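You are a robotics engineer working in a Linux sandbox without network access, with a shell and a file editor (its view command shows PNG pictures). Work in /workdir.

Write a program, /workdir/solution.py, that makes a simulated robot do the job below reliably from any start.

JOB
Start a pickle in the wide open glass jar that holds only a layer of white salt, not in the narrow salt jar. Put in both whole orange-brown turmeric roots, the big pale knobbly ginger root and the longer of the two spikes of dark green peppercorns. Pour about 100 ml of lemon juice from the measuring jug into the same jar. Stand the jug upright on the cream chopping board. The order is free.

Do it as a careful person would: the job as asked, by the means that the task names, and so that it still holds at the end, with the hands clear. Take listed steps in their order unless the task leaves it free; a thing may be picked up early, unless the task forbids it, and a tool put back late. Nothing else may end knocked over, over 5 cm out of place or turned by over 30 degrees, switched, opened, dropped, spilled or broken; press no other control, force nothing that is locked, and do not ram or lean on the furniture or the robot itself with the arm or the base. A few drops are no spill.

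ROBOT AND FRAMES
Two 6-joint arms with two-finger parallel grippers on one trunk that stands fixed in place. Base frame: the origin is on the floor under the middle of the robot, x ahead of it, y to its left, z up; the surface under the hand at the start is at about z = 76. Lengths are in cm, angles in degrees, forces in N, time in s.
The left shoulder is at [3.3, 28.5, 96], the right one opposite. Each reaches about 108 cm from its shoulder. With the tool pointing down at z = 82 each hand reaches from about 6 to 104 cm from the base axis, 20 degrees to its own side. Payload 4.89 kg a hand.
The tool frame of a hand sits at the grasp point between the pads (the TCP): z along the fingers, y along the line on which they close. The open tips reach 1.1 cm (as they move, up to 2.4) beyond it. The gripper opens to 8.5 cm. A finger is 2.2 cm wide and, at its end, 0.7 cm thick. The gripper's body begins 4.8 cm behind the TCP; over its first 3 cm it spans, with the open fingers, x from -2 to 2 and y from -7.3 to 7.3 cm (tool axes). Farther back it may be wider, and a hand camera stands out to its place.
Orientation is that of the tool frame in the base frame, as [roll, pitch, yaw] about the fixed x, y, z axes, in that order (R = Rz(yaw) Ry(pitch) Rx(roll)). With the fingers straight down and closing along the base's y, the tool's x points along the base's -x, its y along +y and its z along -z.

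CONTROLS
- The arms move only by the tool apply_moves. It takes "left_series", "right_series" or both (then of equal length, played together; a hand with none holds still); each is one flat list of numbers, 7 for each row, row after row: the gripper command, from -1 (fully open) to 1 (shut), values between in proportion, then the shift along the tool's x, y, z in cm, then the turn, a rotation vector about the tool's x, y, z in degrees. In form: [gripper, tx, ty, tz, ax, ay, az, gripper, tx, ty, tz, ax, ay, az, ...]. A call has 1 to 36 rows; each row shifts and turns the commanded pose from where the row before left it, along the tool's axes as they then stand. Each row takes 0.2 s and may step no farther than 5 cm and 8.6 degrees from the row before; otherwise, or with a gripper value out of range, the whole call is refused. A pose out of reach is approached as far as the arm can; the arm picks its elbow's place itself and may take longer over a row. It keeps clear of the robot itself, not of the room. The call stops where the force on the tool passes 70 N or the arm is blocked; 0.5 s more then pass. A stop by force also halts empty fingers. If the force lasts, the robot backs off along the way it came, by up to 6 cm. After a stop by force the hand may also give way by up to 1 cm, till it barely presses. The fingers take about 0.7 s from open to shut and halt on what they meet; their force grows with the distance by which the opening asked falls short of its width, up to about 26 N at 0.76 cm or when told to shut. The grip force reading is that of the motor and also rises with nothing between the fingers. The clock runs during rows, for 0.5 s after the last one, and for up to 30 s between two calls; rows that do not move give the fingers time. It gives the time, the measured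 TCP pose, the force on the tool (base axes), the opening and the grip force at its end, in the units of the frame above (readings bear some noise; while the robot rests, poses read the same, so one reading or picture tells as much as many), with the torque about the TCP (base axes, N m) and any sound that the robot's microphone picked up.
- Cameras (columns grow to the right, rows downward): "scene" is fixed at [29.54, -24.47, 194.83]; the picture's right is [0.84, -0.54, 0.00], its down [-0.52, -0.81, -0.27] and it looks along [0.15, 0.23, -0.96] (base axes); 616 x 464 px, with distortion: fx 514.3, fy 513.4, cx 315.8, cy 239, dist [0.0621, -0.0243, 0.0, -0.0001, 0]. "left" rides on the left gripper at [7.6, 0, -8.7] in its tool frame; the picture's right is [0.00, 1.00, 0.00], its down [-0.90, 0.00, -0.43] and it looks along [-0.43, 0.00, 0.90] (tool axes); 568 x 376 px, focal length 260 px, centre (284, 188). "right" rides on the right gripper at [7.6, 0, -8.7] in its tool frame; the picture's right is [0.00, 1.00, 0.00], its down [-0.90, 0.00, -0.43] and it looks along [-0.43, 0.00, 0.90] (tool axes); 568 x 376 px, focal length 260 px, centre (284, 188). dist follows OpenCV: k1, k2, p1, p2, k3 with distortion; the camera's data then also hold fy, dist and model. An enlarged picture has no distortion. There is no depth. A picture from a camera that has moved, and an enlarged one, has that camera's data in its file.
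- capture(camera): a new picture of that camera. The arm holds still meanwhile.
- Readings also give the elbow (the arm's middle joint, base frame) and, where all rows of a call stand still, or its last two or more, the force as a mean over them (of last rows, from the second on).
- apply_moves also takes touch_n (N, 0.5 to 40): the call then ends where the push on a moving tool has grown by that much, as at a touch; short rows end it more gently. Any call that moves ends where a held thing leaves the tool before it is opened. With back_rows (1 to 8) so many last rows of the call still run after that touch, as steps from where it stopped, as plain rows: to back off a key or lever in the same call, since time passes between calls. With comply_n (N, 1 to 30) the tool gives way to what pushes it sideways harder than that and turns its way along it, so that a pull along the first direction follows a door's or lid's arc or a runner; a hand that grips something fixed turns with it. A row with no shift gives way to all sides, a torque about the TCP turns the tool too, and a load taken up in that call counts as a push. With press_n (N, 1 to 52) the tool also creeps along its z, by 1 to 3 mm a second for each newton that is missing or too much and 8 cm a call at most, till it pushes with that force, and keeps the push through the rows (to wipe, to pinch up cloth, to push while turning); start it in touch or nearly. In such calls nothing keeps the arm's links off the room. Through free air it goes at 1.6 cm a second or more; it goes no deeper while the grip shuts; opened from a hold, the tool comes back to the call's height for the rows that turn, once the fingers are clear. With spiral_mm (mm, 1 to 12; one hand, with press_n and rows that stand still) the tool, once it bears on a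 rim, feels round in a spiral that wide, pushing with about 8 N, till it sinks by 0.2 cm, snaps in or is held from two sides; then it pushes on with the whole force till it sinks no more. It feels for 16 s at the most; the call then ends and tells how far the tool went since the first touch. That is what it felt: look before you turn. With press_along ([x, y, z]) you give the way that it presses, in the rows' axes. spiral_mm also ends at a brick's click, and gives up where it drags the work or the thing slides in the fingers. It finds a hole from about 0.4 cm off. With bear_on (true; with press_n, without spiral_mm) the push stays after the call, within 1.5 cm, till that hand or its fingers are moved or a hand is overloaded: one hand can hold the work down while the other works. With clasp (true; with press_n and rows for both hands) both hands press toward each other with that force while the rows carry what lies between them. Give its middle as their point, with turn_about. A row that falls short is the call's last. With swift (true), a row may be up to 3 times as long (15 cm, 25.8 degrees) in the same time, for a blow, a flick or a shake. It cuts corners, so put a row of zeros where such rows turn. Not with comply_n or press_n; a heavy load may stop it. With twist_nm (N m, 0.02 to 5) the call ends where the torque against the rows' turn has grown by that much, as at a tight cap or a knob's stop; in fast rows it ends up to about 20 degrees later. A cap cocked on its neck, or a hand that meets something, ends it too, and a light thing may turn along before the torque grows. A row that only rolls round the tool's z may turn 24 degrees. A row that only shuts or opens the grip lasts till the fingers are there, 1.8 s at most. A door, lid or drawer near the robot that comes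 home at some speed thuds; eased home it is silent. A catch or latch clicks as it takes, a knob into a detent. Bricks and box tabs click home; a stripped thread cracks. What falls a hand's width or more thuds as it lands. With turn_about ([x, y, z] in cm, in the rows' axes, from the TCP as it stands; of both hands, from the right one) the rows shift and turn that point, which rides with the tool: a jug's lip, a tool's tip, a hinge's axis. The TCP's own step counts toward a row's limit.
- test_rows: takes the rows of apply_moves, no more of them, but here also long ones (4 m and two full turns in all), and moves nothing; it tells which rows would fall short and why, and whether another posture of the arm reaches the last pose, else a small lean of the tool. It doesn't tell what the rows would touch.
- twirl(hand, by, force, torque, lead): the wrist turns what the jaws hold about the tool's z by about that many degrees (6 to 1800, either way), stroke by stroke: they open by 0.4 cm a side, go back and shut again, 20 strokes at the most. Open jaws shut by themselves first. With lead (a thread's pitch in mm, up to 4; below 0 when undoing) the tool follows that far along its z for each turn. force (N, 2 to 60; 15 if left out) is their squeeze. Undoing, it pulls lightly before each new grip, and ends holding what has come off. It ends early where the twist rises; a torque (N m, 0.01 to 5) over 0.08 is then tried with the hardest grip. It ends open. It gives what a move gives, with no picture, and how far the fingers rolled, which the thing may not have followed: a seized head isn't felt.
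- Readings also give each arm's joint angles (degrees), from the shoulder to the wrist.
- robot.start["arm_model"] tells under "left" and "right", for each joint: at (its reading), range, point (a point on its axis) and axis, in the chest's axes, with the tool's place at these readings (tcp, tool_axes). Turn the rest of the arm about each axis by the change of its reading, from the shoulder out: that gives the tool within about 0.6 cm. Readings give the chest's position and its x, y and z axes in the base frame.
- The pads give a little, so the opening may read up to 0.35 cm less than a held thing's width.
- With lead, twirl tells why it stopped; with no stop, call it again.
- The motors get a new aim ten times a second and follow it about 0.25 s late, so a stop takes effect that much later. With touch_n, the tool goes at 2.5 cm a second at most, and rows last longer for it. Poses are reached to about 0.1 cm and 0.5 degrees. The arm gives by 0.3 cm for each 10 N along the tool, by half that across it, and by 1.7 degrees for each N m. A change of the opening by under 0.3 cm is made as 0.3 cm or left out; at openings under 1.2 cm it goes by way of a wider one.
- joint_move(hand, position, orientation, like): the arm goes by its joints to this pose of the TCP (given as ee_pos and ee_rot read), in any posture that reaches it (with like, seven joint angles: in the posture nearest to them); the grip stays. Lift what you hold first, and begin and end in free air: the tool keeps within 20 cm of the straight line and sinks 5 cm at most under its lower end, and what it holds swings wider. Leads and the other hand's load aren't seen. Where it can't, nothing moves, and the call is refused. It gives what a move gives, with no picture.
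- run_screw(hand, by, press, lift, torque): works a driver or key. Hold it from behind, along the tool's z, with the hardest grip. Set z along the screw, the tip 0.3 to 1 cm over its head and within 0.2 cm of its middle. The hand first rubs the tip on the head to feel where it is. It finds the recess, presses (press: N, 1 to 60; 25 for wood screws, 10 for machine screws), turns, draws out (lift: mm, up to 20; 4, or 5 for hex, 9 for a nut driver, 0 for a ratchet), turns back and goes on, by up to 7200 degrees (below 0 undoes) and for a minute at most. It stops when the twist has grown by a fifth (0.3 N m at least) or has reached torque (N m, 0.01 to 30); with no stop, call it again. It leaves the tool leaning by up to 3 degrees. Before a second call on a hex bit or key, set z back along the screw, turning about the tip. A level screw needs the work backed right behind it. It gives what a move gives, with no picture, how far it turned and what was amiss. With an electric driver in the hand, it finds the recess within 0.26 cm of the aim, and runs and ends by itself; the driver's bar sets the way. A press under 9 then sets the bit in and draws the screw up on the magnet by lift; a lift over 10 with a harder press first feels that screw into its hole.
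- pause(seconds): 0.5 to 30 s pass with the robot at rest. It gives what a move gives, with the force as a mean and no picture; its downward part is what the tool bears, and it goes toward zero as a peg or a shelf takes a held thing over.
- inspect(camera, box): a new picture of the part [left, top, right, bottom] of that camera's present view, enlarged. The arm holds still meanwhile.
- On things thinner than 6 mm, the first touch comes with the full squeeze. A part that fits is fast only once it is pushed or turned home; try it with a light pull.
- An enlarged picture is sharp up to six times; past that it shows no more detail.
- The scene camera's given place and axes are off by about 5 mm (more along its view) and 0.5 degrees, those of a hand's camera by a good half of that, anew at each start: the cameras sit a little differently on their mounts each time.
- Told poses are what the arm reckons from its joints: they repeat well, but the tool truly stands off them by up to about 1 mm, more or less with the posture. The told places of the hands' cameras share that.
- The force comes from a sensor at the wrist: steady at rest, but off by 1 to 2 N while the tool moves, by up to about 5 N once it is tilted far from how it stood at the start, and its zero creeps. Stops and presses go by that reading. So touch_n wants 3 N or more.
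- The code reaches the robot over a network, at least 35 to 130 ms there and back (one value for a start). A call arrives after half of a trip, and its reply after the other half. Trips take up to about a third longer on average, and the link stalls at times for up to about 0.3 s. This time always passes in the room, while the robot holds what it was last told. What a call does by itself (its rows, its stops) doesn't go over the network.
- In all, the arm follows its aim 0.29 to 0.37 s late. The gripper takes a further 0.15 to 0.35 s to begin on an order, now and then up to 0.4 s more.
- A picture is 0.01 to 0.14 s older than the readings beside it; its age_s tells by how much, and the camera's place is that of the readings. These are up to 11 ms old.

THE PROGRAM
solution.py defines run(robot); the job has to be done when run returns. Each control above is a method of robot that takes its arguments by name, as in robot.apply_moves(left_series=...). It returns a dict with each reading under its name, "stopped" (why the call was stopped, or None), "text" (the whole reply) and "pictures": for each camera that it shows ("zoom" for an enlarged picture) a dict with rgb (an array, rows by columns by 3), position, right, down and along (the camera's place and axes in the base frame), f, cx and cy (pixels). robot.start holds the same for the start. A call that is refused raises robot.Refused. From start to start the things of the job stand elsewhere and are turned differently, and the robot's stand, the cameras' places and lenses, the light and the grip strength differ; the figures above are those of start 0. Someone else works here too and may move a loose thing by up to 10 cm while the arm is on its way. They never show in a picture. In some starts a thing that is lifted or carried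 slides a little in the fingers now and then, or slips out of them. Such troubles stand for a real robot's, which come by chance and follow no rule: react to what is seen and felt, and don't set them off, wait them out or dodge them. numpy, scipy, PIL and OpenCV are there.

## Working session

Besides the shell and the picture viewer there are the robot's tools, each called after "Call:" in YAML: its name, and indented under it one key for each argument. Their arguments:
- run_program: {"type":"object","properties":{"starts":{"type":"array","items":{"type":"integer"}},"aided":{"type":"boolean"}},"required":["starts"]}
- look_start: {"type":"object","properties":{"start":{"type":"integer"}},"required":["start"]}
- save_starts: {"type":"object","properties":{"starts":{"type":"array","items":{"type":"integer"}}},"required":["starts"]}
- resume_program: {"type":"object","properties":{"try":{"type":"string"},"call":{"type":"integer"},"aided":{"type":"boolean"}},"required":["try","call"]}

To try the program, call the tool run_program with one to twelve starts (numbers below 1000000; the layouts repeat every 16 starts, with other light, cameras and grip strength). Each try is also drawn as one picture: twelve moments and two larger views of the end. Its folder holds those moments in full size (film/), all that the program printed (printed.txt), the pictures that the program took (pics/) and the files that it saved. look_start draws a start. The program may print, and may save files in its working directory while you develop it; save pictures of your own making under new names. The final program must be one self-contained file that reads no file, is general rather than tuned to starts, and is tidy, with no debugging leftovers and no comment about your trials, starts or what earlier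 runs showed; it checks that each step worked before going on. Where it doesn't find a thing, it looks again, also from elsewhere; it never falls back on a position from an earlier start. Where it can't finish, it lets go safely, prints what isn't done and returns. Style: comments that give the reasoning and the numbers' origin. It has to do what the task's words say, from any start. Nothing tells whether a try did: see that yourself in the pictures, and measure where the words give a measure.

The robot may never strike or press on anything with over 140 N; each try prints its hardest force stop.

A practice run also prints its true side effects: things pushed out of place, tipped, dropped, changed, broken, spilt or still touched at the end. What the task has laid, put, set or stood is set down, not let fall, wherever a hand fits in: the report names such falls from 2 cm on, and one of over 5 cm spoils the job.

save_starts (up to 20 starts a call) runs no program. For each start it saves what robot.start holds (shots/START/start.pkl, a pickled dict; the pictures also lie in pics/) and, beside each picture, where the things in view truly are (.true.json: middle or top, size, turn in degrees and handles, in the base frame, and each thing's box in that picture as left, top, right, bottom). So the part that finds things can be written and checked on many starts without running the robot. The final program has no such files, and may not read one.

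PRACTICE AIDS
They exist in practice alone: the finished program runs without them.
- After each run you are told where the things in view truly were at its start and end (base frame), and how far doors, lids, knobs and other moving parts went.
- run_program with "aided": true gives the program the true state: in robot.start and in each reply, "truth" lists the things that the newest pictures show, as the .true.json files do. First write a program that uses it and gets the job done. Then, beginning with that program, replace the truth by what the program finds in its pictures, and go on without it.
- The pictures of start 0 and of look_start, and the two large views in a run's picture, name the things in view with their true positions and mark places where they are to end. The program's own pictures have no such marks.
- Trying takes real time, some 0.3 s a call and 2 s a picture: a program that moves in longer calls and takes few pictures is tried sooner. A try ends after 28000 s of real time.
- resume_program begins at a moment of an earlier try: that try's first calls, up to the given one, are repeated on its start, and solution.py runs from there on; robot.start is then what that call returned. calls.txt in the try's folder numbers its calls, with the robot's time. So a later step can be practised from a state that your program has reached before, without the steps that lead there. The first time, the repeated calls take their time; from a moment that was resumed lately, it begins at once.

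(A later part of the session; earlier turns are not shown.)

```bash
cd /workdir && cat dev/p4_glass.py dev/p5_plan.py
```

```text
# ---------------------------------------------------------------------- seeing the glass
# Glass hardly shows, but a rim is a thin dark line, clearest in the red channel, in which
# the cloth's pattern is faint.

JAR_RING, JUG_RING = 5.1, 4.68      # radii of those lines
JAR_SHOULDER, SHOULDER_RING = TABLE + 10.8, 6.0     # a like line, where the jar begins to narrow
# Shares of the jar's rim: from above more than half shows, from the side a third, and a
# third is also what an arc of another rim can cover.
PLAIN_RIM, FAINT_RIM = 0.38, 0.25
AROUND = np.arange(-180, 180, 4.0)
OUTWARD = at_height(heading(AROUND), 0.0)


def jug_outline(angle):
    """The radius of the jug's rim by the angle from its spout."""
    return JUG_RING * (1 + 0.205 * np.exp(-(wrap(angle) / 17.5) ** 2))


def juice_radius(level):
    """The jug's inside is a cone; this one agrees with all five marks on its side."""
    return 3.88 + 0.052 * level


def juice_volume(level):
    return np.pi * (juice_radius(level) ** 3 - juice_radius(JUG_FLOOR) ** 3) / (3 * 0.052)


def jug_axes(spout, tilt=0.0):
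    """The jug's own axes: x toward the spout, z up along it."""
    return Rotation.from_euler("yz", [tilt, spout], degrees=True).as_matrix()


@dataclass
class Jug:
    foot: np.ndarray        # the middle of its underside
    axes: np.ndarray
    level: float = None     # of the juice, if measured

    def at(self, points):
        return self.foot + np.asarray(points) @ self.axes.T


def line_votes(chart):
    return np.minimum(chart.dip(chart.red + chart.light, 0.6) / 0.3, 1)


def find_rings(view, rings, near, half, scales=(1.0,)):
    """The common axis of some dark rings (height, radius, weight) and the scale at which
    they fit best, or None. Parts of them may be hidden.

    Votes just inside and outside a ring count against it, so grainy salt scores nothing.
    """
    scores = 0.0
    for z, radius, weight in rings:
        chart = Chart(view, z, near, half + 7, 0.07)
        steps = np.arange(-100, 101) * chart.cell
        off = np.abs(np.hypot(*np.meshgrid(steps, steps)) - radius * np.reshape(scales, (-1, 1, 1)))
        on, beside = (band / band.sum((1, 2), keepdims=True)
                      for band in (off < 0.12, (off > 0.3) & (off < 0.6)))
        votes, in_sight = line_votes(chart), np.maximum(correlate(chart.seen, on.mean(0)), 0.6)
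        scores += weight / in_sight * [correlate(votes, kernel) for kernel in on - beside]
    scores *= apart(chart.xy, near) < half
    scale, row, column = np.unravel_index(np.argmax(scores), scores.shape)
    NOTE('rings',scores.max(),scales[scale])
    return (chart.xy[row, column], scales[scale]) if scores.max() > 0.15 else None


def trace(view, points, outward, reach, edge=False):
    """Search across a curve for a dark line or, with edge, for where the yellow ends.

    Returns the points found and how clear each is (0 where the search is out of sight).
    """
    steps = np.arange(-reach - 0.3, reach + 0.3, 0.02)
    across = points[:, None] + steps[:, None] * outward[:, None]
    tints = cv2.blur(view.sample(across), (3, 1))
    if edge:
        response = (tints[:, 10:-20] - tints[:, 20:-10])[..., YELLOW]
    else:
        red = cv2.blur(tints[..., RED] + tints[..., LIGHT], (7, 1))
        response = np.minimum(red[:, :-30], red[:, 30:]) - red[:, 15:-15]
    response = np.nan_to_num(response)
    return across[np.arange(len(points)), response.argmax(1) + 15], response.max(1)


def find_jar(view, near, half):
    """The likeliest rim of the wide jar as (x, y, radius), and the share of it that shows.

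    No other rim here is as wide and high, but from a hand's camera the jar's own shoulder
    looks just as wide, so the two are sought together. The radius is left free, since a
    camera that sits too high or too low makes it seem to differ.
    """
    rings = [(JAR_RIM, JAR_RING, 2 / 3), (JAR_SHOULDER, SHOULDER_RING, 1 / 3)]
    found = find_rings(view, rings, near, half, np.linspace(0.94, 1.06, 9))
    if found is None:
        return None, 0.0
    ring = first = np.append(found[0], found[1] * JAR_RING)

    def misfit(p, points):
        return np.append(apart(points, p) - p[2], p[2] - first[2])

    for reach in (0.3, 0.15):
        curve = at_height(ring[:2], JAR_RIM) + ring[2] * OUTWARD
        points, clear = trace(view, curve, OUTWARD, reach)
        fit = least_squares(misfit, ring, args=(points[clear > 0.08],), loss="cauchy", f_scale=0.05)
        ring = fit.x
    if abs(ring[2] - JAR_RING) > 0.35:
        return None, 0.0
    in_sight = max(np.isfinite(view.sample(curve[None])).mean(), 0.7)
    NOTE('find_jar',np.sum(np.abs(fit.fun) < 0.08),fit.x,in_sight)
    return ring, np.sum(np.abs(fit.fun) < 0.08) / len(AROUND) / in_sight


def camera_error(looks):
    """How far a hand's camera sits off its told place, in the tool frame.

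    Each look is (tool axes, told place, rim as found). From whichever side, the rim is
    truly in one place and of its known size. The mount is good to about 0.5 cm.
    """
    def misfit(p):
        off = [0.1 * p[:3]]
        for axes, told, ring in looks:
            eye = told + axes @ p[:3]
            scale = (eye[2] - JAR_RIM) / (told[2] - JAR_RIM)
            off += [eye[:2] + scale * (ring[:2] - told[:2]) - p[3:], [2 * (scale * ring[2] - JAR_RING)]]
        return np.concatenate(off)

    return least_squares(misfit, [0, 0, 0, *looks[0][2][:2]]).x[:3]


def find_jug(view, near, half, floor):
    """The standing jug, or None. Its spout is where the rim leaves the ring, and opposite
    to that the handle's bend shows as a dark patch 7.6 cm from the axis."""
    found = find_rings(view, [(floor + JUG_RIM, JUG_RING, 1.0)], near, half)
    if found is None:
        return None
    centre = found[0]
    chart = Chart(view, floor + JUG_RIM, centre, 10, 0.07)
    votes = cv2.GaussianBlur(line_votes(chart), (0, 0), 1.5)
    shifts = np.array(list(product(np.arange(-0.3, 0.35, 0.1), repeat=2)))
    bend = np.array([[-7.6, y, JUG_RIM - 1.3] for y in np.linspace(-0.8, 0.8, 8)])
    model = np.concatenate([jug_outline(AROUND)[:, None] * OUTWARD + JUG_RIM * UP, bend])

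    def match(spout):
        points = Jug(at_height(centre, floor), jug_axes(spout)).at(model)
        seen_at = view.slide(points[:, :2], points[:, 2:], floor + JUG_RIM) + shifts[:, None]
        cells = np.round((seen_at - chart.xy[0, 0]) / chart.cell).astype(int)
        scores = votes[tuple(np.clip(cells, 0, len(votes) - 1).T)].sum(0)
        return scores.max(), spout, np.argmax(scores)

    _, spout, shift = max(map(match, AROUND))
    return measure_jug(view, Jug(at_height(centre + shifts[shift], floor), jug_axes(spout)))


def measure_jug(view, guess):
    """Fit a standing jug's place, turn and filling to its rim and the juice's edge, or None.

    Only the part of the edge that is seen through the mouth counts, as the wall bends the
    light. The unknowns are the jug's shift, its turn and the juice's level.
    """
    def moved(p):
        return Jug(guess.foot + p[:3], jug_axes(p[3]) @ guess.axes, p[4])

    def from_axis(jug, points, level):
        """Where the points are seen at a level of the jug, in its own frame."""
        seen_at = view.slide(points[:, :2], points[:, 2:], jug.foot[2] + level)
        return (seen_at - jug.foot[:2]) @ jug.axes[:2, :2]

    def trace_juice(jug, level, reach):
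        ring = jug.at(level * UP) + juice_radius(level) * OUTWARD
        points, clear = trace(view, ring, OUTWARD, reach, edge=True)
        return points, clear * (apart(from_axis(jug, ring, JUG_RIM), [0, 0]) < JUG_RING - 0.5)

    def misfit(p, rim, edge):
        rim, edge = from_axis(moved(p), rim, JUG_RIM), from_axis(moved(p), edge, p[4])
        off = np.concatenate([apart(rim, [0, 0]) - jug_outline(bearing(rim.T)),
                              apart(edge, [0, 0]) - juice_radius(p[4])])
        return np.append(np.arctan(off / 0.1), p[:4] / [2, 2, 0.3, 20])     # strays count little

    p = np.zeros(5)
    p[4] = max(np.arange(0.6, 10.6, 0.2), key=lambda level: trace_juice(guess, level, 0.1)[1].sum())
    for reach in (0.4, 0.4, 0.2):
        jug = moved(p)
        outline = jug.at(jug_outline(AROUND)[:, None] * OUTWARD + JUG_RIM * UP)
        rim, rim_clear = trace(view, outline, OUTWARD @ jug.axes.T, reach)
        edge, edge_clear = trace_juice(jug, p[4], reach)
        rim, edge = rim[rim_clear > 0.15], edge[edge_clear > 0.12]
        fit = least_squares(misfit, p, args=(rim, edge))
        p = fit.x
    close = np.abs(fit.fun[:-4]) < 0.7
    NOTE('measure_jug',len(rim),close[:len(rim)].sum(),len(edge),close[len(rim):].sum(),p,juice_volume(p[4]),rim=rim,edge=edge)
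    if close[:len(rim)].sum() < 25 or close[len(rim):].sum() < 10:
        return None
    return moved(p * [1, 1, 0, 1, 1])       # a change in height is the camera's error

# ---------------------------------------------------------------------------- planning

JAR_LOOK = 13.0     # from the rim: as near as shows the whole jar

def look_pose(hand, point, yaw, distance):
    """The tool pointing at a point from a distance: the camera then has it over the fingers."""
    poses = leaning_out(hand, make_pose(point, point[2], yaw))
    poses[:, :3] -= distance * axes_of(poses)[:, :, 2]
    return first_in_reach(hand, poses)


def jar_look(hand, jar, yaw):
    return look_pose(hand, at_height(jar, JAR_RIM), yaw, JAR_LOOK)


def pinches(solid):
    """Ways to pinch a lying thing from above, as (cost, place, yaw, width), the best first.

    The pads should meet it opposite each other, across its body: pressed between thin tips
    it pops out. Its width should change little just beside them. Long things are taken by
    an end, so that they can hang. The open fingers should not come down on a neighbour.
    """
    pad, beside, overhang, found = 22, 4, 6, []          # in strips of 1 mm
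    for yaw in range(-180, 180, 10):
        frame = heading(np.array([yaw, yaw + 90]))
        ahead, across = ((solid.points - solid.centre) @ frame.T).T
        others = (solid.neighbours - solid.centre) @ frame.T
        strip = np.round((ahead - ahead.min()) * 10).astype(int) + beside + overhang
        sides = np.full((4, strip.max() + beside + 1), -9.0)
        for row, (sign, part) in enumerate(product((1, -1), (slice(None), solid.thick))):
            np.maximum.at(sides[row], strip[part], sign * across[part])
        for first in range(beside, sides.shape[1] - pad - beside + 1, 2):
            under = sides[:, first:first + pad]
            left, body_left, right, body_right = under.max(1)
            width, body = left + right, body_left + body_right
            if width > 6 or body < 0:
                continue
            tail = (first - beside - overhang) / 10
            middle = ahead.min() + tail + pad / 20
            a, b = (np.flatnonzero(side > side.max() - 0.12) for side in under[::2])
            skew = max(a[0] - b[-1], b[0] - a[-1], 0) / 10 / width
            wider = sides[::2, first - beside:first + pad + beside].max(1).sum() - width
            cost = 3 * skew + 2 * wider + 0.6 * body + 1.8 * min(width - body, 1.2)
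            if solid.kind == "turmeric":
                cost += 1.3 * (width + abs(middle))     # beside its shoot, not across it
            else:
                # What sticks out behind the pads could catch on them as the thing is let go.
                cost += 0.6 * abs(tail - (1.0 if solid.kind == "spike" else 0.0))
                cost += 0.7 * max(np.ptp(across) - 2.0, 0)
            place = [middle, (left - right) / 2]
            cost += 10 * np.any(np.all(np.abs(others - place) < [1.5, width / 2 + 3.2], axis=1))
            found.append((cost, solid.centre + place @ frame, yaw, width))
    return sorted(found, key=lambda pinch: pinch[0])


@dataclass
class Load:
    """What a hand holds: its points in the tool frame and the width between the pads."""
    points: np.ndarray
    width: float

    def with_hand(self, opened=0.0):
        return np.concatenate([hand_points(self.width + opened), self.points])


LET_GO = 1.6    # opening added to drop a thing; more would keep the knuckles out of the jar


def lowerings(load):
    """Ways to lower a load into the jar, as (cost, lean, TCP from the rim's middle at yaw 0).

    The ginger and the spike are as long as the mouth is wide, so the hand leans back till
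    they hang. Only the fingers fit in; they go as deep as 0.8 cm of room to the glass allows.
    """
    shifts = np.array(list(product(np.arange(-6, 2.1, 0.4), np.arange(-3, 3.1, 0.4))))
    found = []
    for lean in (0, 15, 30, 45, 60, 70):
        pose = make_pose((0, 0), 0, 0, (-lean, 0))
        thing, hand = to_base(pose, load.points), to_base(pose, hand_points(load.width + LET_GO))
        play = JAR_MOUTH - apart(thing, -shifts[:, None]).max(1)
        radius = apart(hand, -shifts[:, None])
        over_glass = (radius > JAR_MOUTH - 0.8) & (radius < JAR_RADIUS + 1.0)
        height = np.where(over_glass, 0.8 - hand[:, 2], -np.inf).max(1)
        height = np.maximum(height, TABLE + 5 - JAR_RIM - thing[:, 2].min())   # over the rest
        cost = 3 * np.maximum(1.9 - play, 0) + 0.3 * (height + thing[:, 2].min()) + 0.005 * lean
        best = np.argmin(cost)
        if play[best] > 0.5:
            found.append((cost[best], lean, np.append(shifts[best], height[best])))
    return sorted(found, key=lambda way: way[0])


def lowering_poses(load, jar, lean, offset, yaw):
    """The pose with the load 3 cm over the rim, and the one at which it is let go."""
    place = jar + offset[:2] @ heading(np.array([yaw, yaw + 90]))
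    low = make_pose(place, JAR_RIM + offset[2], yaw, -lean * heading(yaw))
    return raised(low, JAR_RIM + 3 - to_base(low, load.with_hand())[:, 2].min()), low


def plan_lowering(hand, load, jar, obstacles):
    """The best (cost, lean, offset, yaw) that the arm reaches with room to spare, or None."""
    found = []
    for (cost, lean, offset), yaw in product(lowerings(load), range(-180, 180, 15)):
        poses = np.array([jar_look(hand, jar, yaw), *lowering_poses(load, jar, lean, offset, yaw)])
        spare = slack(hand, *poses)
        if spare > 2 and room(hand, poses, load.with_hand(), obstacles).min() > 2.5:
            found.append((cost + 0.06 * max(20 - spare, 0), lean, offset, yaw))
    return min(found, key=lambda way: way[0], default=None)


@dataclass
class Pick:
    hand: str
    hover: np.ndarray
    grasp: np.ndarray
    opening: float
    load: Load


def plan_picks(solid, ways, poses_now, obstacles):
    """Picks by some pinches that are within reach and free, the best first. Staying near where
    a hand is counts a little, so that a second look does not upset the choice without need."""
    outline = cv2.convexHull(solid.points.astype(np.float32))[:, 0]
    body = np.concatenate([at_height(outline, solid.floor + share * THICKNESS[solid.kind])
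                           for share in (0.2, 0.8)])
    found = []
    for (cost, place, yaw, width), hand, lean in product(ways, HANDS, (0, 20, -25)):
        opening = min(max(width + 3.0, 4.5), 8.5)
        grasp = make_pose(place, 0, yaw, lean * heading(yaw))
        grasp[:3] -= (fingertip(width) - 0.6) * at_height(axes_of(grasp)[:2, 2], 0.0)
        grasp[2] = solid.floor + 0.1 - to_base(grasp, hand_points(min(width, 3.0)))[:, 2].min()
        hover = look_pose(hand, grasp[:3], yaw, 9.0)
        spare = slack(hand, hover, grasp)
        if spare < 1:
            continue
        free = room(hand, np.linspace(hover, grasp, 4), hand_points(opening), obstacles).min()
        now = poses_now[hand]
        cost += (0.03 * max(15 - spare, 0) + 0.4 * max(3.5 - free, 0) + 0.02 * abs(lean)
                 + min(0.05 * apart(now, hover) + 0.01 * abs(wrap(now[5] - yaw)), 0.5))
        if free > 0.8:
            found.append((cost, Pick(hand, hover, grasp, opening, Load(to_tool(grasp, body), width))))
    return [pick for _, pick in sorted(found, key=lambda entry: entry[0])]


JUG_GAP, JUG_OPENING = 3.95, 6.5
ABOVE_HOLD = 7.0        # from there the open fingers are 2.5 cm over the rim
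LIP = np.array([JUG_LIP, 0, JUG_RIM])


def holds(jug):
    """Poses of the hand in the jug's own frame, with the camera on either side.

    Pinched across its handle, the full jug would pivot between the pads. So the hand comes
    from above and clamps the handle's back and the wall behind it, which are 4 cm apart. It
    goes deep, to have pad to spare if the jug slides, but keeps its tips out of the juice.
    The fingers lean with the cone-shaped wall, or the jug would sag by that angle.
    """
    height = max(9.1, jug.level + fingertip(JUG_GAP) + 0.3)
    return [make_pose((-6.25, 0), height, yaw, lean=(3.5, 0)) for yaw in (90, -90)]


def hand_on(jug, hold):
    return pose_from(jug.at(hold[:3]), jug.axes @ axes_of(hold))


def jug_in(pose, hold):
    axes = axes_of(pose) @ axes_of(hold).T
    return Jug(pose[:3] - axes @ hold[:3], axes)


def jug_load(hold):
    rings = [radius * OUTWARD[::6] + z * UP
             for radius, z in ((4.1, 0), (4.35, 4), (4.6, 8), (JUG_RADIUS, JUG_RIM))]
    return Load(to_tool(hold, np.concatenate([*rings, [LIP, [-JUG_HANDLE, 0, 2]]])), JUG_GAP)


def contents(tilt, head):
    """The millilitres in the tilted jug when their surface stands head cm over the lip."""
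    level = np.arange(JUG_FLOOR, JUG_RIM, 0.05)[:, None] + 0.025
    radius, angle = juice_radius(level), np.radians(tilt)
    shore = JUG_LIP + ((level - JUG_RIM) * np.cos(angle) - head) / np.sin(angle)
    wet = np.arccos(np.clip(shore / radius, -1, 1))
    return np.sum(radius ** 2 * (wet - np.sin(2 * wet) / 2), axis=0) * 0.05


def poured_by(tilts, millilitres):
    """What runs out in rows of 0.2 s at some tilts. The spout is a V-notch weir; its
    constant, in ml/s at a head of 1 cm, was gauged against the jug's own marks."""
    heads, left = np.arange(0, 4, 0.1), millilitres
    for tilt in tilts:
        left -= 0.2 * 22.0 * np.interp(left, contents(tilt, heads), heads) ** 2.5
    return millilitres - left


def pour_tilts(millilitres, amount):
    """Tilts, row by row, that pour an amount: from 5 degrees before the juice reaches the
    lip, on to a peak and back.

    The jug sits in the fingers to about a degree, which is worth 11 ml if the flow is left
    to die down. A small amount is therefore a brief dip, in which it is worth half of that.
    """
    steep = np.arange(89.0, 5.0, -1.0)
    dry = np.interp(millilitres, contents(steep, 0.0), steep) - 5
    rows = round(amount / 8)

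    def profile(peak):
        return [*np.linspace(dry, peak, 4 + rows), *[peak] * rows,
                *np.linspace(peak, dry, 4 + rows // 3)]

    peaks = dry + np.arange(5, 35, 1.0)
    return profile(np.interp(amount, [poured_by(profile(peak), millilitres) for peak in peaks], peaks))


def pour_pose(jar, spout, hold, tilt):
    """The jug tilted with its lip over the jar's middle, since a thin stream curls 2 cm back
    and a full one leaps as far ahead. The heights keep its belly 1.5 cm over the rim."""
    above = np.interp(tilt, [0, 20, 35, 45, 55, 65, 80], [14, 13, 8, 5.6, 4.2, 3.2, 2.4])
    axes = jug_axes(spout, tilt)
    return hand_on(Jug(at_height(jar, JAR_RIM + above) - axes @ LIP, axes), hold)


def peek_pose(pose, place):
    """The pose shifted so that the camera looks down on a place, past the jug."""
    return make_pose(place[:2] + 6 * heading(pose[5]), pose[2] + 1, pose[5], pose[3:5])


def jar_peek(jar, spout, hold):
    return peek_pose(pour_pose(jar, spout, hold, 0), jar)


def board_peek(stand, hold):
    pose = raised(hand_on(stand, hold), ABOVE_HOLD)
    return peek_pose(pose, pose)


def plan_pours(hand, hold, jar, last_tilt, obstacles):
    """Headings of the spout from which the whole pour is in reach, as (cost, heading)."""
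    found = []
    for spout in range(-180, 180, 10):
        poses = [pour_pose(jar, spout, hold, tilt) for tilt in np.linspace(0, last_tilt, 9)]
        poses = np.array([jar_peek(jar, spout, hold), *poses])
        joints = solve_arm(hand, poses)[0]
        spare = joint_slack(joints).min()
        if spare > 2 and np.abs(np.diff(joints, axis=0)).max() < 60:
            free = room(hand, poses, jug_load(hold).with_hand(), obstacles).min()
            if free > 2.5:
                found.append((max(25 - spare, 0) + 3 * max(6 - free, 0), spout))
    return sorted(found)


def plan_stands(hand, hold, board, obstacles):
    """Places for the jug on the board's centre line, as (cost, jug), the best first.

    The board's far end has a slot and a red spike on it, so the jug keeps to the middle.
    Let go, it may rock and turn; within 90 cm of the shoulder its handle stays in reach.
    """
    outward = heading(board.yaw) * np.sign(heading(board.yaw) @ board.centre)
    carried, found = jug_load(hold).with_hand(JUG_OPENING - JUG_GAP), []
    for shift, spout in product((-3, -4.5, -6, -7.5), range(-180, 180, 15)):
        jug = Jug(at_height(board.centre + shift * outward, BOARD_TOP), jug_axes(spout))
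        pose = hand_on(jug, hold)
        poses = np.array([pose, raised(pose, ABOVE_HOLD), board_peek(jug, hold)])
        spare = slack(hand, *poses)
        if spare > 1 and room(hand, poses, carried, obstacles).min() > 2:
            too_far = max(apart(jug.foot, SHOULDER[hand]) - 90, 0)
            found.append((max(20 - spare, 0) - 2 * (shift + 3) + 3 * too_far, jug))
    return sorted(found, key=lambda stand: stand[0])
```

```bash
cd /workdir && cat dev/p6_arms.py; sed -n 1,290p dev/p7_job.py
```

```text
# ------------------------------------------------------------------------------ moving

OPEN = 8.5


class Arms:
    """Sends rows and takes pictures; keeps the commanded pose and opening of each hand."""

    def __init__(self, robot):
        self.robot = robot
        self.reading = robot.start
        self.start_pose = {hand: self.measured(hand) for hand in HANDS}
        self.pose = dict(self.start_pose)
        self.opening = dict.fromkeys(HANDS, OPEN)
        self.camera_shift = {}

    def measured(self, hand):
        axes = Rotation.from_euler("xyz", self.reading[f"{hand}_ee_rot"], degrees=True)
        return pose_from(self.reading[f"{hand}_ee_pos"], axes.as_matrix())

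    def gap(self, hand):
        return self.reading[f"{hand}_finger_gap"]

    def wait(self, seconds):
        self.reading = self.robot.pause(seconds=seconds)

    def play(self, hand, poses, **options):
        """One row from each pose to the next. False if the hand stopped or fell short."""
        axes = axes_of(poses)
        back = np.swapaxes(axes[:-1], 1, 2)
        rows = np.column_stack([
            np.full(len(back), 1 - 2 * self.opening[hand] / OPEN),
            np.einsum("nij,nj->ni", back, np.diff(poses[:, :3], axis=0)),
            Rotation.from_matrix(back @ axes[1:]).as_rotvec(degrees=True)])
        for first in range(0, len(rows), 36):
            series = {f"{hand}_series": rows[first:first + 36].ravel().tolist()}
            self.reading = self.robot.apply_moves(**series, **options)
            aim, there = poses[min(first + 36, len(rows))], self.measured(hand)
            if self.reading["stopped"] or not alike(aim, there, 1.5, 4):
                self.pose[hand] = there
                return False
            self.pose[hand] = aim.copy()
        return True

    def follow(self, hand, route, gently=False):
        """Along waypoints that begin at the hand. Gently, for the juice, is half as fast,
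        in legs that each start and end softly within one call."""
        if not gently:
            return self.play(hand, along_path(route, 4.5, 8.0))
        poses = along_path(route, 2.4, 6.0)
        legs = int(np.ceil((len(poses) - 1) / 29))
        cuts = np.linspace(0, len(poses) - 1, legs + 1).round().astype(int)
        return all(self.play(hand, along_path(poses[a:b + 1], 2.4, 6.0, eased=True))
                   for a, b in zip(cuts, cuts[1:]))

    def line(self, hand, goal, step=2.0, touch=None):
        """Straight to a pose near by; with touch (N), only until the hand meets something."""
        start = self.pose[hand]
        goal = np.append(goal[:5], start[5] + wrap(goal[5] - start[5]))
        options = {"touch_n": touch} if touch else {}
        return self.play(hand, along_path([start, goal], step, 7.0), **options)

    def set_fingers(self, hand, opening):
        """Opening 0 grips with the full force. The second row lets the fingers settle."""
        self.opening[hand] = float(np.clip(opening, 0, OPEN))
        self.play(hand, np.array([self.pose[hand]] * 3))

    def hidden(self, hand, load):
        """Convex pieces that cover the gripper and its load in the hand's own camera."""
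        half = self.gap(hand) / 2
        tip = fingertip(2 * half)
        pad = list(product((-1.5, 1.5), (half - 0.3, half + 1.8), (tip + 0.4, tip - 4.2)))
        links = [(x, y, z) for x in (-2.3, 2.3) for y, z in (
            (half - 0.3, tip - 3.8), (half + 3.5, tip - 4.3), (7.6, tip - 9.3), (0.3, -7))]
        pieces = [np.array(piece) * [1, side, 1] for piece in (pad, links) for side in (-1, 1)]
        pieces.append(np.array(list(product((-2.3, 2.3), (-4, 4), (-4.5, -7)))))
        if load is not None:
            pieces.append(np.concatenate([load.points + 0.6 * d for d in (*np.eye(3), *-np.eye(3))]))
        return [to_base(self.measured(hand), piece) for piece in pieces]

    def scene(self):
        return View(self.robot.capture(camera="scene")["pictures"]["scene"])

    def look(self, hand, load=None, around=None):
        """A view from a hand's camera; with around (points), enlarged till they fill it."""
        self.wait(0.5)      # the picture is older than the readings, so the hand must rest
        pose = self.measured(hand)
        if around is None:
            picture = self.robot.capture(camera=hand)["pictures"][hand]
        else:
            first = self.robot.start["pictures"][hand]
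            size = np.array(first["rgb"].shape[1::-1])
            corners = View(first).pixels(to_base(self.start_pose[hand], to_tool(pose, around)))
            span = size * np.clip((np.ptp(corners, axis=0) / size).max(), 1 / 6, 1)
            corner = np.clip((corners.min(0) + corners.max(0) - span) / 2, 0, size - span)
            box = [int(value) for value in (*corner, *(corner + span))]
            picture = self.robot.inspect(camera=hand, box=box)["pictures"]["zoom"]
        position = picture["position"] + axes_of(pose) @ self.camera_shift.get(hand, np.zeros(3))
        return View({**picture, "position": position}, self.hidden(hand, load))


# ------------------------------------------------------------------- finding the things

WORK_CENTRE, WORK_HALF = np.array([62.0, -10.0]), 45.0      # what the two hands reach
LOOKOUTS = [(42, 5), (65, 18), (85, 8), (88, -18), (64, -10), (66, -38), (42, -28)]
MOVED = 12.0        # someone may shift a thing by 10 cm; it is looked for this far round


def around(centre, top):
    ring = centre[:2] + 9 * heading(np.arange(0, 360, 30))
    return np.concatenate([at_height(ring, TABLE), at_height(ring, top)])


class Cell:
    """What is known about the table, and the ways of getting about and looking at it."""

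    def __init__(self, robot):
        self.arms = Arms(robot)
        self.hand = None            # the one that is not parked
        self.load = None            # what it holds
        self.hold = None            # how it holds the jug, if that is its load
        self.board = self.jar = self.jug = None
        self.bystanders = []
        self.salt_jars = []         # beside the root or spike that was seen last
        self.hints = {}             # kind -> places where such a thing was last seen

    def obstacles(self, jar=True, jug=True):
        found = list(self.bystanders)
        if jar and self.jar is not None:
            found.append((*self.jar, JAR_RADIUS, JAR_RIM))
        if jug and self.jug is not None and self.hold is None:
            for along, radius in ((0.4, JUG_LIP - 0.4), (2 - JUG_HANDLE, 2.0)):
                x, y, top = self.jug.at([along, 0, JUG_RIM])
                found.append((x, y, radius, top))
        return found

    def route(self, hand, start, goal, load=None):
        juice = self.hold is not None
        # A root that slipped out over the jug could not be fished out again.
        return find_route(hand, start, goal, load.with_hand() if load else hand_points(OPEN),
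                          self.obstacles(), juice, self.jug.foot if load and not juice else None)

    def can_visit(self, hand, pose):
        """Whether an empty hand gets to a pose, and from there back to where it is parked."""
        return self.route(hand, self.arms.pose[hand], pose) and self.route(hand, pose, PARKED[hand])

    def travel(self, hand, goal):
        if self.hand != hand:
            self.park()
        self.hand = hand
        if alike(self.arms.pose[hand], goal, 0.05, 0.2):
            return
        route = self.route(hand, self.arms.pose[hand], goal, self.load)
        if route is None:
            raise Trouble(f"there is no free way for the {hand} arm")
        if not self.arms.follow(hand, route, gently=self.hold is not None):
            raise Trouble(f"the {hand} hand stopped on its way: {self.arms.reading['stopped']}")

    def park(self):
        if self.hand:
            self.travel(self.hand, PARKED[self.hand])
        self.hand = None

    def look_poses(self, hand, point, distance):
        poses = [look_pose(hand, point, yaw, distance) for yaw in range(-180, 180, 20)]
        return [pose for pose in poses if slack(hand, pose) > 3
                and room(hand, pose[None], hand_points(OPEN), self.obstacles()).min() > 2]

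    def hover_over(self, place, z, distance):
        """Bring an empty hand over a point, the one at work if it reaches well; or say no."""
        options = [(np.hypot(*pose[3:5]) + 0.05 * abs(wrap(pose[5] - self.arms.pose[hand][5]))
                    + 12 * (hand != self.hand) + 0.1 * apart(place, SHOULDER[hand]), hand, pose)
                   for hand in HANDS
                   for pose in self.look_poses(hand, at_height(place[:2], z), distance)]
        for _, hand, pose in sorted(options, key=lambda option: option[0]):
            if self.can_visit(hand, pose):
                self.arms.opening[hand] = OPEN
                self.travel(hand, pose)
                return True
        return False

    def behind_glass(self, view, solid):
        """Whether a thing is seen in or through a jar or the jug, where colours mislead."""
        sight = np.linspace(at_height(solid.centre, solid.floor), view.position, 200)
        return any(np.any((apart(sight, [x, y]) < radius) & (sight[:, 2] < top))
                   for x, y, radius, top in self.obstacles())

    def solids(self, view, kind, centre, half):
        return [solid for solid in find_solids(view, kind, centre, half, self.board)
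                if not self.behind_glass(view, solid)]

    def guesses(self, view, kind, centre, half):
        """Places where a view from afar suggests a thing of a kind."""
        if kind == "board":
            return [board.centre for board in [find_board(view, centre, half)] if board]
        if kind == "jar":
            # Roots may hide the salt. The rim is too fine for the scene camera.
            ring, share = find_jar(view, centre, half) if half < WORK_HALF else (None, 0)
            return find_salt(view, centre, half, self.board) + ([ring[:2]] if share > FAINT_RIM else [])
        if kind == "jug":
            return find_juice(view, centre, half)
        places = [solid.centre for solid in self.solids(view, kind, centre, half)]
        if kind == "spike" and half == WORK_HALF:   # too thin for the scene camera to be sure
            places.append(self.board.centre)
        return places

    def leads(self, kind):
        """Where to look: where it was last seen, where a new scene picture suggests it, and
        where a hand's camera does from high over each part of the table."""
        while self.hints.get(kind):
            yield self.hints[kind].pop(0)
        self.park()
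        yield from self.guesses(self.arms.scene(), kind, WORK_CENTRE, WORK_HALF)
        for place in np.array(LOOKOUTS, float):
            if self.hover_over(place, TABLE, 32):
                yield from self.guesses(self.arms.look(self.hand), kind, place, 22)

    def search(self, kind):
        """Follow the leads till a close look confirms one."""
        # The looks are from as near as shows the whole thing and its surroundings.
        z, distance = {"jar": (JAR_RIM, JAR_LOOK), "jug": (TABLE + JUG_RIM, 14)}.get(kind, (TABLE, 20))
        for place in self.leads(kind):
            for _ in range(3):
                found = self.hover_over(place, z, distance) and self.sight(kind, place)
                if not found:
                    break
                thing, seen_at = found
                if kind not in ("jar", "jug") or apart(seen_at, place) < 3:
                    return thing
                place = seen_at     # glass is measured well only from straight above
        raise Trouble(f"the {kind} is nowhere in sight")

    def sight(self, kind, place):
        """From where the hand is: the thing near a place and where it is, or None."""
        hand = self.hand
        if kind == "jar":
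            for box in (around(place, JAR_RIM), None):
                self.jar_view = self.arms.look(hand, self.load, box)
                ring, share = find_jar(self.jar_view, place, MOVED)
                # What lies this far to the side is looked at again from above.
                if share > PLAIN_RIM or (share > FAINT_RIM and apart(ring, place) > 3):
                    return ring, ring[:2]
        elif kind == "jug":
            for box in (around(place, TABLE + JUG_RIM), None):
                view = self.arms.look(hand, None, box)
                jug = find_jug(view, place, MOVED, TABLE)
                if jug and self.board.covers(jug.foot[:2]):
                    jug = find_jug(view, jug.foot, 3, BOARD_TOP)
                if jug:
                    return jug, jug.foot[:2]
        else:
            view = self.arms.look(hand, self.load)
            board = find_board(view, place if kind == "board" else self.board.centre, MOVED)
            if kind == "board":
                return board and (board, board.centre)
            self.board = board or self.board
            for solid in self.solids(view, kind, place, MOVED + 2):
                self.salt_jars = find_salt_jars(view, solid.centre, self.board)
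                return solid, solid.centre
        return None

    def align_camera(self, hand):
        """Two looks at the jar, with the wrist turned as far between them as it can be."""
        poses = self.look_poses(hand, at_height(self.jar, JAR_RIM), JAR_LOOK)
        pairs = [(a, b) for a, b in product(poses, poses) if abs(wrap(a[5] - b[5])) > 110]
        looks = []
        for pose in min(pairs, default=(), key=lambda pair: (
                abs(wrap(pair[0][5] - self.arms.pose[hand][5])) - 2 * abs(wrap(pair[0][5] - pair[1][5])))):
            self.travel(hand, pose)
            found = self.sight("jar", self.jar)
            if found:
                looks.append((axes_of(self.arms.measured(hand)), self.jar_view.position, found[0]))
                self.jar = found[1]
        shift = camera_error(looks) if len(looks) == 2 else None
        DBG(self,'align',hand,shift,[l[2] for l in looks])
        if shift is not None and np.linalg.norm(shift) < 1.5:    # else the jar moved in between
            self.arms.camera_shift[hand] = shift
            self.jar = self.jar + (looks[1][0] @ shift)[:2]

    def survey(self):
        """Find the board, the jar and the jug, and take hints of the rest."""
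        for hand in HANDS:
            self.hand = hand
            self.park()
        view = self.arms.scene()
        self.bystanders = find_pickle_jars(view, WORK_CENTRE, WORK_HALF)
        self.board = find_board(view, WORK_CENTRE, WORK_HALF) or self.search("board")
        for kind, last in (("jar", self.jar), ("jug", self.jug and self.jug.foot[:2])):
            self.hints[kind] = [] if last is None else [last]
            self.hints[kind] += self.guesses(view, kind, WORK_CENTRE, WORK_HALF)
        self.jar = self.search("jar")[:2]
        for hand in sorted(HANDS, key=lambda hand: hand != self.hand):
            if hand not in self.arms.camera_shift:
                self.align_camera(hand)
        self.jug = self.search("jug")
        for kind in THICKNESS:
            seen = self.guesses(view, kind, WORK_CENTRE, WORK_HALF)
            self.hints[kind] = seen + [place for place in self.hints.get(kind, [])
                                       if all(apart(place, other) > 8 for other in seen)]
        DBG(self,'survey',self.jar,self.jug.foot,juice_volume(self.jug.level),self.board,self.hints)


# ----------------------------------------------------------------------------- the job

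# A first pour is good to about 8 ml. Juice cannot be taken back, so it aims that much short.
FIRST_ML = 92.0
ENOUGH_ML = 90.0    # a top-up of less than 10 ml would be no more than a dribble


class Job(Cell):
    """The steps. Each raises Trouble if a check fails, and may be begun again after recover."""

    def __init__(self, robot):
        super().__init__(robot)
        self.surveyed = False
        self.taken_from = None      # the pick or the standing jug, to undo it by
        self.full = None            # millilitres in the jug before any were poured
        self.poured = 0.0
        self.has_poured = False

    # ---- roots and spike

    def put_in(self, kind):
        self.take(kind)
        try:
            self.lower_into_jar(kind)
        except Trouble:
            self.hints[kind].insert(0, self.taken_from.grasp[:2] if self.holding() else
                                    self.arms.pose[self.hand][:2])
            raise

    def holding(self):
        return self.load is not None and self.arms.gap(self.hand) > 0.4

    def choose_pick(self, solid):
        """One of the best pinches; of the poorer ones only if something is in their way."""
        ways, obstacles = pinches(solid), self.obstacles() + self.salt_jars
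        for some in (ways[:80], ways[80:600:3]):
            for pick in plan_picks(solid, some, self.arms.pose, obstacles)[:40]:
                way = plan_lowering(pick.hand, pick.load, self.jar, self.obstacles(jar=False))
                if way and self.can_visit(pick.hand, pick.hover) and self.route(
                        pick.hand, pick.hover, jar_look(pick.hand, self.jar, way[3]), pick.load):
                    return pick
        raise Trouble(f"no hand can take the {solid.kind} to the jar")

    def take(self, kind):
        arms, solid = self.arms, self.search(kind)
        self.hints[kind].insert(0, solid.centre)
        for _ in range(5):      # plan anew after each look, till the hand is where it starts
            pick = self.choose_pick(solid)
            if alike(arms.pose[pick.hand], pick.hover, 2.5, 25):
                break
            arms.opening[pick.hand] = OPEN
            self.travel(pick.hand, pick.hover)
            found = self.sight(kind, solid.centre)
            solid = found[0] if found else self.search(kind)
            self.hints[kind][:int(bool(found))] = [solid.centre]
        else:
            raise Trouble(f"the {kind} is not where it was after each look")
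        hand = pick.hand
        DBG(self,'pick',kind,hand,pick.grasp,pick.load.width)
        arms.opening[hand] = pick.opening
        arms.line(hand, pick.hover)
        if not arms.line(hand, pick.grasp, 0.5, touch=5) and arms.pose[hand][2] > pick.grasp[2] + 0.5:
            raise Trouble(f"the fingers met something above the {kind}")
        arms.set_fingers(hand, 0)
        self.load, self.taken_from = pick.load, pick
        self.load.width = arms.gap(hand)
        DBG(self,'gripped',arms.gap(hand))
        # A poor grip shows within the first 2 cm, from where the thing has no far to fall.
        for pose in (raised(pick.grasp, 1.5), pick.hover):
            if not arms.line(hand, pose, 1.5) or not self.holding():
                raise Trouble(f"the {kind} did not come up with the hand")
        DBG(self,'lifted',arms.gap(hand))
        if kind != "turmeric" and abs(arms.gap(hand) - self.load.width) > 0.5:
            raise Trouble(f"the {kind} turned in the fingers")
        self.load.width = arms.gap(hand)
        self.hints[kind].pop(0)

    def see_jar_again(self):
        """True if the jar is where it was thought to be; either way that is now known."""
        found = self.sight("jar", self.jar)
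        if not found:
            raise Trouble("the jar is not in sight")
        before, self.jar = self.jar, found[1]
        return apart(before, self.jar) < 2.0

    def lower_into_jar(self, kind):
        arms, hand, load = self.arms, self.hand, self.load
```

```bash
cd /workdir && sed -n 290,570p dev/p7_job.py; cat dev/shim.py
```

```text
        arms, hand, load = self.arms, self.hand, self.load
        for _ in range(3):
            way = plan_lowering(hand, load, self.jar, self.obstacles(jar=False))
            if way is None:
                raise Trouble(f"the {hand} hand does not reach into the jar")
            look = jar_look(hand, self.jar, way[3])
            self.travel(hand, look)
            if self.see_jar_again():
                break
        else:
            raise Trouble("the jar is not where it was after each look")
        before = self.jar_view
        over, low = lowering_poses(load, self.jar, *way[1:])
        DBG(self,'lower',*way)
        self.travel(hand, over)
        # A touch near the end is the fingers on the rim or the thing on the others: it is in.
        arms.line(hand, low, 0.5, touch=4)
        DBG(self,'low',arms.gap(hand),arms.pose[hand][2]-low[2])
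        inside = arms.pose[hand][2] < low[2] + 1.5
        if inside and self.holding():
            arms.set_fingers(hand, arms.gap(hand) + LET_GO)
            self.load = None
        arms.line(hand, over)
        if self.holding():
            raise Trouble(f"the {kind} met the jar's rim")
        self.load = None
        arms.set_fingers(hand, OPEN)
        self.travel(hand, look)
        self.see_jar_again()
        DBG(self,'new area',newly_in_jar(before, self.jar_view, kind, self.jar))
        if newly_in_jar(before, self.jar_view, kind, self.jar) < SOLID_SIZE[kind][0] / 4:
            raise Trouble(f"the {kind} does not show in the jar")

    # ---- the jug

    def jug_gets(self, hand, hold, start, goal):
        carried = jug_load(hold).with_hand()
        return find_route(hand, start, goal, carried, self.obstacles(jug=False), upright=True)

    def choose_stand(self, hand, hold, start):
        """The best (cost, standing jug) on the board to which there is a way, or None."""
        for cost, stand in plan_stands(hand, hold, self.board, self.obstacles(jug=False))[:12]:
            if self.jug_gets(hand, hold, start, board_peek(stand, hold)):
                return cost, stand
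        return None

    def choose_pour(self, hand, hold, start):
        """The best (cost, heading of the spout) to which there is a way, or None. It costs
        extra if the jug would have to change hands to get to the board afterwards."""
        last_tilt = max(pour_tilts(self.full, WANTED_ML)) + 6
        pours = plan_pours(hand, hold, self.jar, last_tilt, self.obstacles(False, False))
        options = []
        for cost, spout in pours[:5]:
            peek = jar_peek(self.jar, spout, hold)
            if self.jug_gets(hand, hold, start, peek):
                onward = self.choose_stand(hand, hold, peek)
                options.append((cost + min(onward[0] if onward else 30, 30), spout))
        return min(options, default=None)

    def choose_hold(self, purpose):
        """The hand and hold that suit a purpose best: choose_pour or choose_stand."""
        options = []
        for hand, hold in product(HANDS, holds(self.jug)):
            grasp = hand_on(self.jug, hold)
            poses = np.linspace(grasp, raised(grasp, ABOVE_HOLD), 3)
            spare = slack(hand, *poses)
            free = room(hand, poses, hand_points(JUG_OPENING), self.obstacles(jug=False)).min()
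            way = spare > 1 and free > 0.8 and purpose(hand, hold, raised(grasp, 3))
            if way:
                options.append((max(20 - spare, 0) + 5 * max(4 - free, 0) + way[0], hand, hold))
        if not options:
            raise Trouble("no hand can take the jug where it has to go")
        return min(options, key=lambda option: option[0])[1:]

    def find_standing_jug(self):
        """Measure the jug from above, and with that how much has been poured. Just set down,
        it may rock and its juice swing, so two looks in a row have to agree."""
        earlier = None
        for _ in range(6):
            self.hints["jug"] = [self.jug.foot[:2]]
            self.jug = self.search("jug")
            DBG(self,'  jug',self.jug.foot,bearing(self.jug.axes[:,0]),juice_volume(self.jug.level))
            if earlier and apart(earlier.foot, self.jug.foot) < 0.2 and abs(earlier.level - self.jug.level) < 0.1:
                break
            earlier = self.jug
        else:
            raise Trouble("the jug does not come to rest")
        left = juice_volume((earlier.level + self.jug.level) / 2)
        if not self.has_poured:
            self.full = left
        self.poured = self.full - left
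        DBG(self,'jug',left,self.poured)

    def take_jug(self, purpose):
        arms = self.arms
        hand, hold = self.choose_hold(purpose)
        arms.opening[hand] = JUG_OPENING
        self.travel(hand, raised(hand_on(self.jug, hold), ABOVE_HOLD))
        seen = measure_jug(arms.look(hand), self.jug)
        DBG(self,'approach',hand,hold[5],seen and (seen.foot-self.jug.foot,wrap(bearing(seen.axes[:,0])-bearing(self.jug.axes[:,0])),juice_volume(seen.level)))
        if seen is None or apart(seen.foot, self.jug.foot) > 1.5:
            raise Trouble("the jug is not where it was")
        self.jug.foot[:2] = seen.foot[:2]
        grasp = hand_on(self.jug, hold)
        arms.line(hand, raised(grasp, ABOVE_HOLD))
        if not arms.line(hand, grasp, 0.5, touch=5):
            raise Trouble("the fingers met the jug's rim or handle")
        arms.set_fingers(hand, 0)
        self.check_clamp(JUG_GAP, 0.2)
        self.load, self.hold, self.taken_from = jug_load(hold), hold, self.jug
        arms.follow(hand, [grasp, raised(grasp, 3)], gently=True)
        self.check_clamp(JUG_GAP, 0.2)
        self.load.width = arms.gap(hand)

    def check_clamp(self, gap, tolerance):
        DBG(self,'clamp',self.arms.gap(self.hand),INHAND(self))
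        if abs(self.arms.gap(self.hand) - gap) > tolerance:
            raise Trouble("the fingers are not flat on the jug's handle and wall")

    def bring_over_jar(self):
        """Returns the heading of the spout."""
        for _ in range(3):
            way = self.choose_pour(self.hand, self.hold, self.arms.pose[self.hand])
            if way is None:
                break
            self.travel(self.hand, jar_peek(self.jar, way[1], self.hold))
            if self.see_jar_again():
                self.travel(self.hand, pour_pose(self.jar, way[1], self.hold, 0))
                return way[1]
        raise Trouble("the jug cannot be brought over the jar")

    def tip(self, spout, tilts):
        poses = [pour_pose(self.jar, spout, self.hold, tilt) for tilt in tilts]
        return self.arms.play(self.hand, np.array([self.arms.pose[self.hand], *poses]))

    def pour_once(self, spout):
        """The flowing part is one call, so that a stall of the link cannot prolong it."""
        amount = min(WANTED_ML - self.poured, FIRST_ML)
        tilts = pour_tilts(self.full - self.poured, amount)
        done = self.tip(spout, np.linspace(0, tilts[0], 17)[1:])
        if done:
            self.has_poured = True
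            done = self.tip(spout, tilts)
        DBG(self,'poured',spout,self.full-self.poured,amount,tilts[0],INHAND(self))
        tilt = np.degrees(np.arccos(np.clip(jug_in(self.arms.pose[self.hand], self.hold).axes[2, 2], -1, 1)))
        if not (self.tip(spout, np.linspace(tilt, 0, 21)[1:]) and done):
            raise Trouble("the arm was stopped while it poured")

    def pour(self):
        for _ in range(4):
            self.find_standing_jug()
            if self.poured >= ENOUGH_ML:
                return
            self.take_jug(self.choose_pour)
            spout = self.bring_over_jar()
            # A slide of 1 cm toward the handle's bend, where the jug could pivot, narrows the
            # gap by this much; it is then set down and taken anew.
            self.check_clamp(self.load.width, 0.06)
            self.pour_once(spout)
            # If this hand does not reach the board, the other one takes over from the table.
            self.set_jug_down(self.bring_over_board() or self.taken_from)
        raise Trouble(f"only {self.poured:.0f} ml have run out")

    def bring_over_board(self):
        """Returns the jug as it is to stand there, or None if this hand does not reach."""
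        for _ in range(3):
            way = self.choose_stand(self.hand, self.hold, self.arms.pose[self.hand])
            if way is None:
                break
            self.travel(self.hand, board_peek(way[1], self.hold))
            found = self.sight("board", self.board.centre)
            self.board = found[0] if found else self.board
            DBG(self,'board',found,way[1].foot,INHAND(self))
            if self.board.covers(way[1].foot[:2], -5.5):
                return way[1]
        return None

    def set_jug_down(self, stand):
        """Lower it till it bears on something, which must be at the height expected."""
        arms, hand = self.arms, self.hand
        pose = hand_on(stand, self.hold)
        self.travel(hand, raised(pose, 3))
        touched = not arms.line(hand, raised(pose, -1), 0.15, touch=4)
        DBG(self,'set',touched,arms.pose[hand][2]-pose[2],arms.reading[hand+'_force'],INHAND(self))
        if not touched or not -0.5 < arms.pose[hand][2] - pose[2] < 2.5:
            arms.line(hand, raised(pose, 3), 0.5)
            raise Trouble("the jug did not touch down where it should")
        RELEASE(self)
        for opening in (JUG_GAP + 0.35, JUG_GAP + 0.8, JUG_OPENING):    # it settles between the pads
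            arms.set_fingers(hand, opening)
        self.load = self.hold = None
        self.jug = stand
        arms.line(hand, raised(pose, ABOVE_HOLD), 1.0)
        WATCH(self)

    def jug_is_on_board(self):
        self.find_standing_jug()
        self.board = find_board(self.arms.look(self.hand), self.board.centre, MOVED) or self.board
        return self.board.covers(self.jug.foot[:2], -4.0)       # the radius of its foot

    def stand_jug(self):
        if self.jug_is_on_board():
            return
        self.take_jug(self.choose_stand)
        stand = self.bring_over_board()
        if stand is None:
            raise Trouble("the jug cannot be brought over the board")
        self.set_jug_down(stand)
        if not self.jug_is_on_board():
            raise Trouble("the jug does not stand wholly on the board")

    # ---- when a step fails

    def recover(self):
        """Put back what is still held, and draw the hand up into free air."""
        arms, hand = self.arms, self.hand
        if hand is None:
            return
        if self.holding() and self.hold is not None:
            self.set_jug_down(self.taken_from)
        elif self.holding():
            if apart(arms.pose[hand], self.taken_from.grasp) > 1:
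                self.travel(hand, self.taken_from.hover)
            arms.line(hand, raised(self.taken_from.grasp, 0.1), 0.5, touch=4)
        self.load = self.hold = None
        if arms.opening[hand] == 0:
            arms.set_fingers(hand, arms.gap(hand) + 2.5)
        low = to_base(arms.pose[hand], hand_points(OPEN))[:, 2].min()
        arms.line(hand, raised(arms.pose[hand], np.clip(JAR_RIM + 1 - low, 0, 9)))

    def attempt(self, step, *arguments):
        """Try a step a few times; after a failure, let go and look over the table again."""
        for _ in range(3):
            try:
                if not self.surveyed:
                    self.recover()
                    self.survey()
                    self.surveyed = True
                step(*arguments)
                return True
            except (Trouble, self.arms.robot.Refused) as trouble:
                print(f"Trouble: {trouble}.")
                self.surveyed = False
        return False

    def withdraw(self):
        """Let go of whatever is held and park; False if that did not work."""
        try:
            self.recover()
            self.park()
        except (Trouble, self.arms.robot.Refused) as trouble:
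            print(f"Trouble: {trouble}.")
            return False
        return True


def run(robot):
    job = Job(robot)
    # The solids go in first, so that they splash nothing; the big ginger last, so that each
    # of the others can be seen to have arrived.
    steps = [("the first turmeric root into the jar", job.put_in, "turmeric"),
             ("the second turmeric root into the jar", job.put_in, "turmeric"),
             ("the long pepper spike into the jar", job.put_in, "spike"),
             ("the ginger root into the jar", job.put_in, "ginger"),
             ("100 ml of juice into the jar", job.pour),
             ("the jug onto the board", job.stand_jug)]
    for _ in range(2):      # what failed may work later: the jug may have been in its way
        steps = [step for step in steps if not job.attempt(*step[1:])]
    undone = [step[0] for step in steps] + ([] if job.withdraw() else ["the hands clear"])
    print("Not done: " + "; ".join(undone) + "." if undone else
          f"Done; {job.poured:.0f} ml of juice were poured.")

# ---------------- development shim
import pickle, sys, os, time
np.set_printoptions(precision=2, suppress=True, linewidth=200, legacy='1.25')
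LAST={'truth':[], 'n':0}; SC=[]
def NOTE(*a,**k): SC.append(a)
def DBG(job,*a): print(f"[{job.arms.reading['time_s']:.0f}]",*[round(float(x),2) if isinstance(x,(float,np.floating)) else x for x in a],flush=True)
def _save(self,v,camera,load):
    LAST['n']+=1; f=sys._getframe(2); who=f.f_code.co_name+'-'+f.f_back.f_code.co_name
    pickle.dump(dict(pic=v.camera,hidden=self.hidden(camera,load) if camera in HANDS else (),truth=LAST['truth'],camera=camera,pose=self.measured(camera) if camera in HANDS else None,loaded=load is not None,time=self.reading['time_s']),open(f"v{LAST['n']:03d}_{who}.pkl",'wb'))
    return v
_look=Arms.look; _scene=Arms.scene
def look(self,hand,load=None,around=None): return _save(self,_look(self,hand,load,around),hand,load)
def scene(self): return _save(self,_scene(self),'scene',None)
Arms.look=look; Arms.scene=scene
def TRUE(n): return [t for t in LAST['truth'] if t['name']==n]
def INHAND(job):
    t=TRUE('measuring jug'); p=job.arms.measured(job.hand)
    return t and (to_tool(p,np.array(t[0]['centre'])),to_tool(p,np.array(t[0]['handles'][0])),t[0]['tilt'])
def RELEASE(job): pass
def WATCH(job): pass
_sight=Cell.sight
def sight(self,kind,place):
    SC.clear(); r=_sight(self,kind,place)
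    if not r: DBG(self,'  no sight',kind,place,'v',LAST['n'],SC)
    elif apart(r[1],place)>3: DBG(self,'  sight off',kind,place,r[1],'v',LAST['n'])
    return r
Cell.sight=sight
_play=Arms.play
def play(self,hand,poses,**o):
    ok=_play(self,hand,poses,**o); m=self.measured(hand); d=m-poses[-1]; d[5]=wrap(d[5])
    if not ok: print('  !! play',self.reading['time_s'],sys._getframe(2).f_code.co_name,(self.reading['stopped'] or '')[:110],d,self.reading[hand+'_force'],[l[:150] for l in self.reading['text'].split('\n') if 'reach' in l])
    h=[l for l in self.reading['text'].split('\n') if l.startswith('heard')]
    if h: print('  ',self.reading['time_s'],h)
    return ok
Arms.play=play
class Spy:
    def __init__(s,r): s.r=r; s.start=r.start; s.Refused=r.Refused; LAST['truth']=r.start.get('truth',[]); s.known={}
    def __getattr__(s,n):
        def f(**k):
            r=getattr(s.r,n)(**k)
            if 'truth' in r and 'left_ee_pos' in r:
                for name in {t['name'] for t in r['truth']}:
                    if name in ('peppercorn','garlic bulb'): continue
                    now=[np.array(t.get('centre',t.get('top'))) for t in r['truth'] if t['name']==name]
                    old=s.known.get(name,[])
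                    if len(now)<len(old): continue
                    for p in now if len(now)==len(old) else []:
                        d=min(np.linalg.norm(o-p) for o in old)
                        near=min(np.linalg.norm(r[h+'_ee_pos']-p)+99*(r[h+'_finger_gap']>6) for h in HANDS)
                        if d>1 and near>12 and not any(apart(p,j)<6 for j in s.known.get('wide jar',[]) if name!='wide jar'): print('  ** MOVED',r['time_s'],name,round(d,1),p,[r[h+'_ee_pos'] for h in HANDS])
                    s.known[name]=now
                LAST['truth']=r['truth']
            return r
        return f
_run=run
def run(robot):
    import traceback, contextlib
    t0=time.time()
    with open('log.txt','w') as f, contextlib.redirect_stdout(f):
        try: _run(Spy(robot))
        except Exception as e: traceback.print_exc(file=f)
    L=open('log.txt').read().split('\n')
    print('\n'.join([l[:120] for l in L[:-2] if l.startswith('Trouble') or 'MOVED' in l][:6]+L[-2:-1]), round(time.time()-t0),'s real',round(time.process_time()),'s cpu')
```

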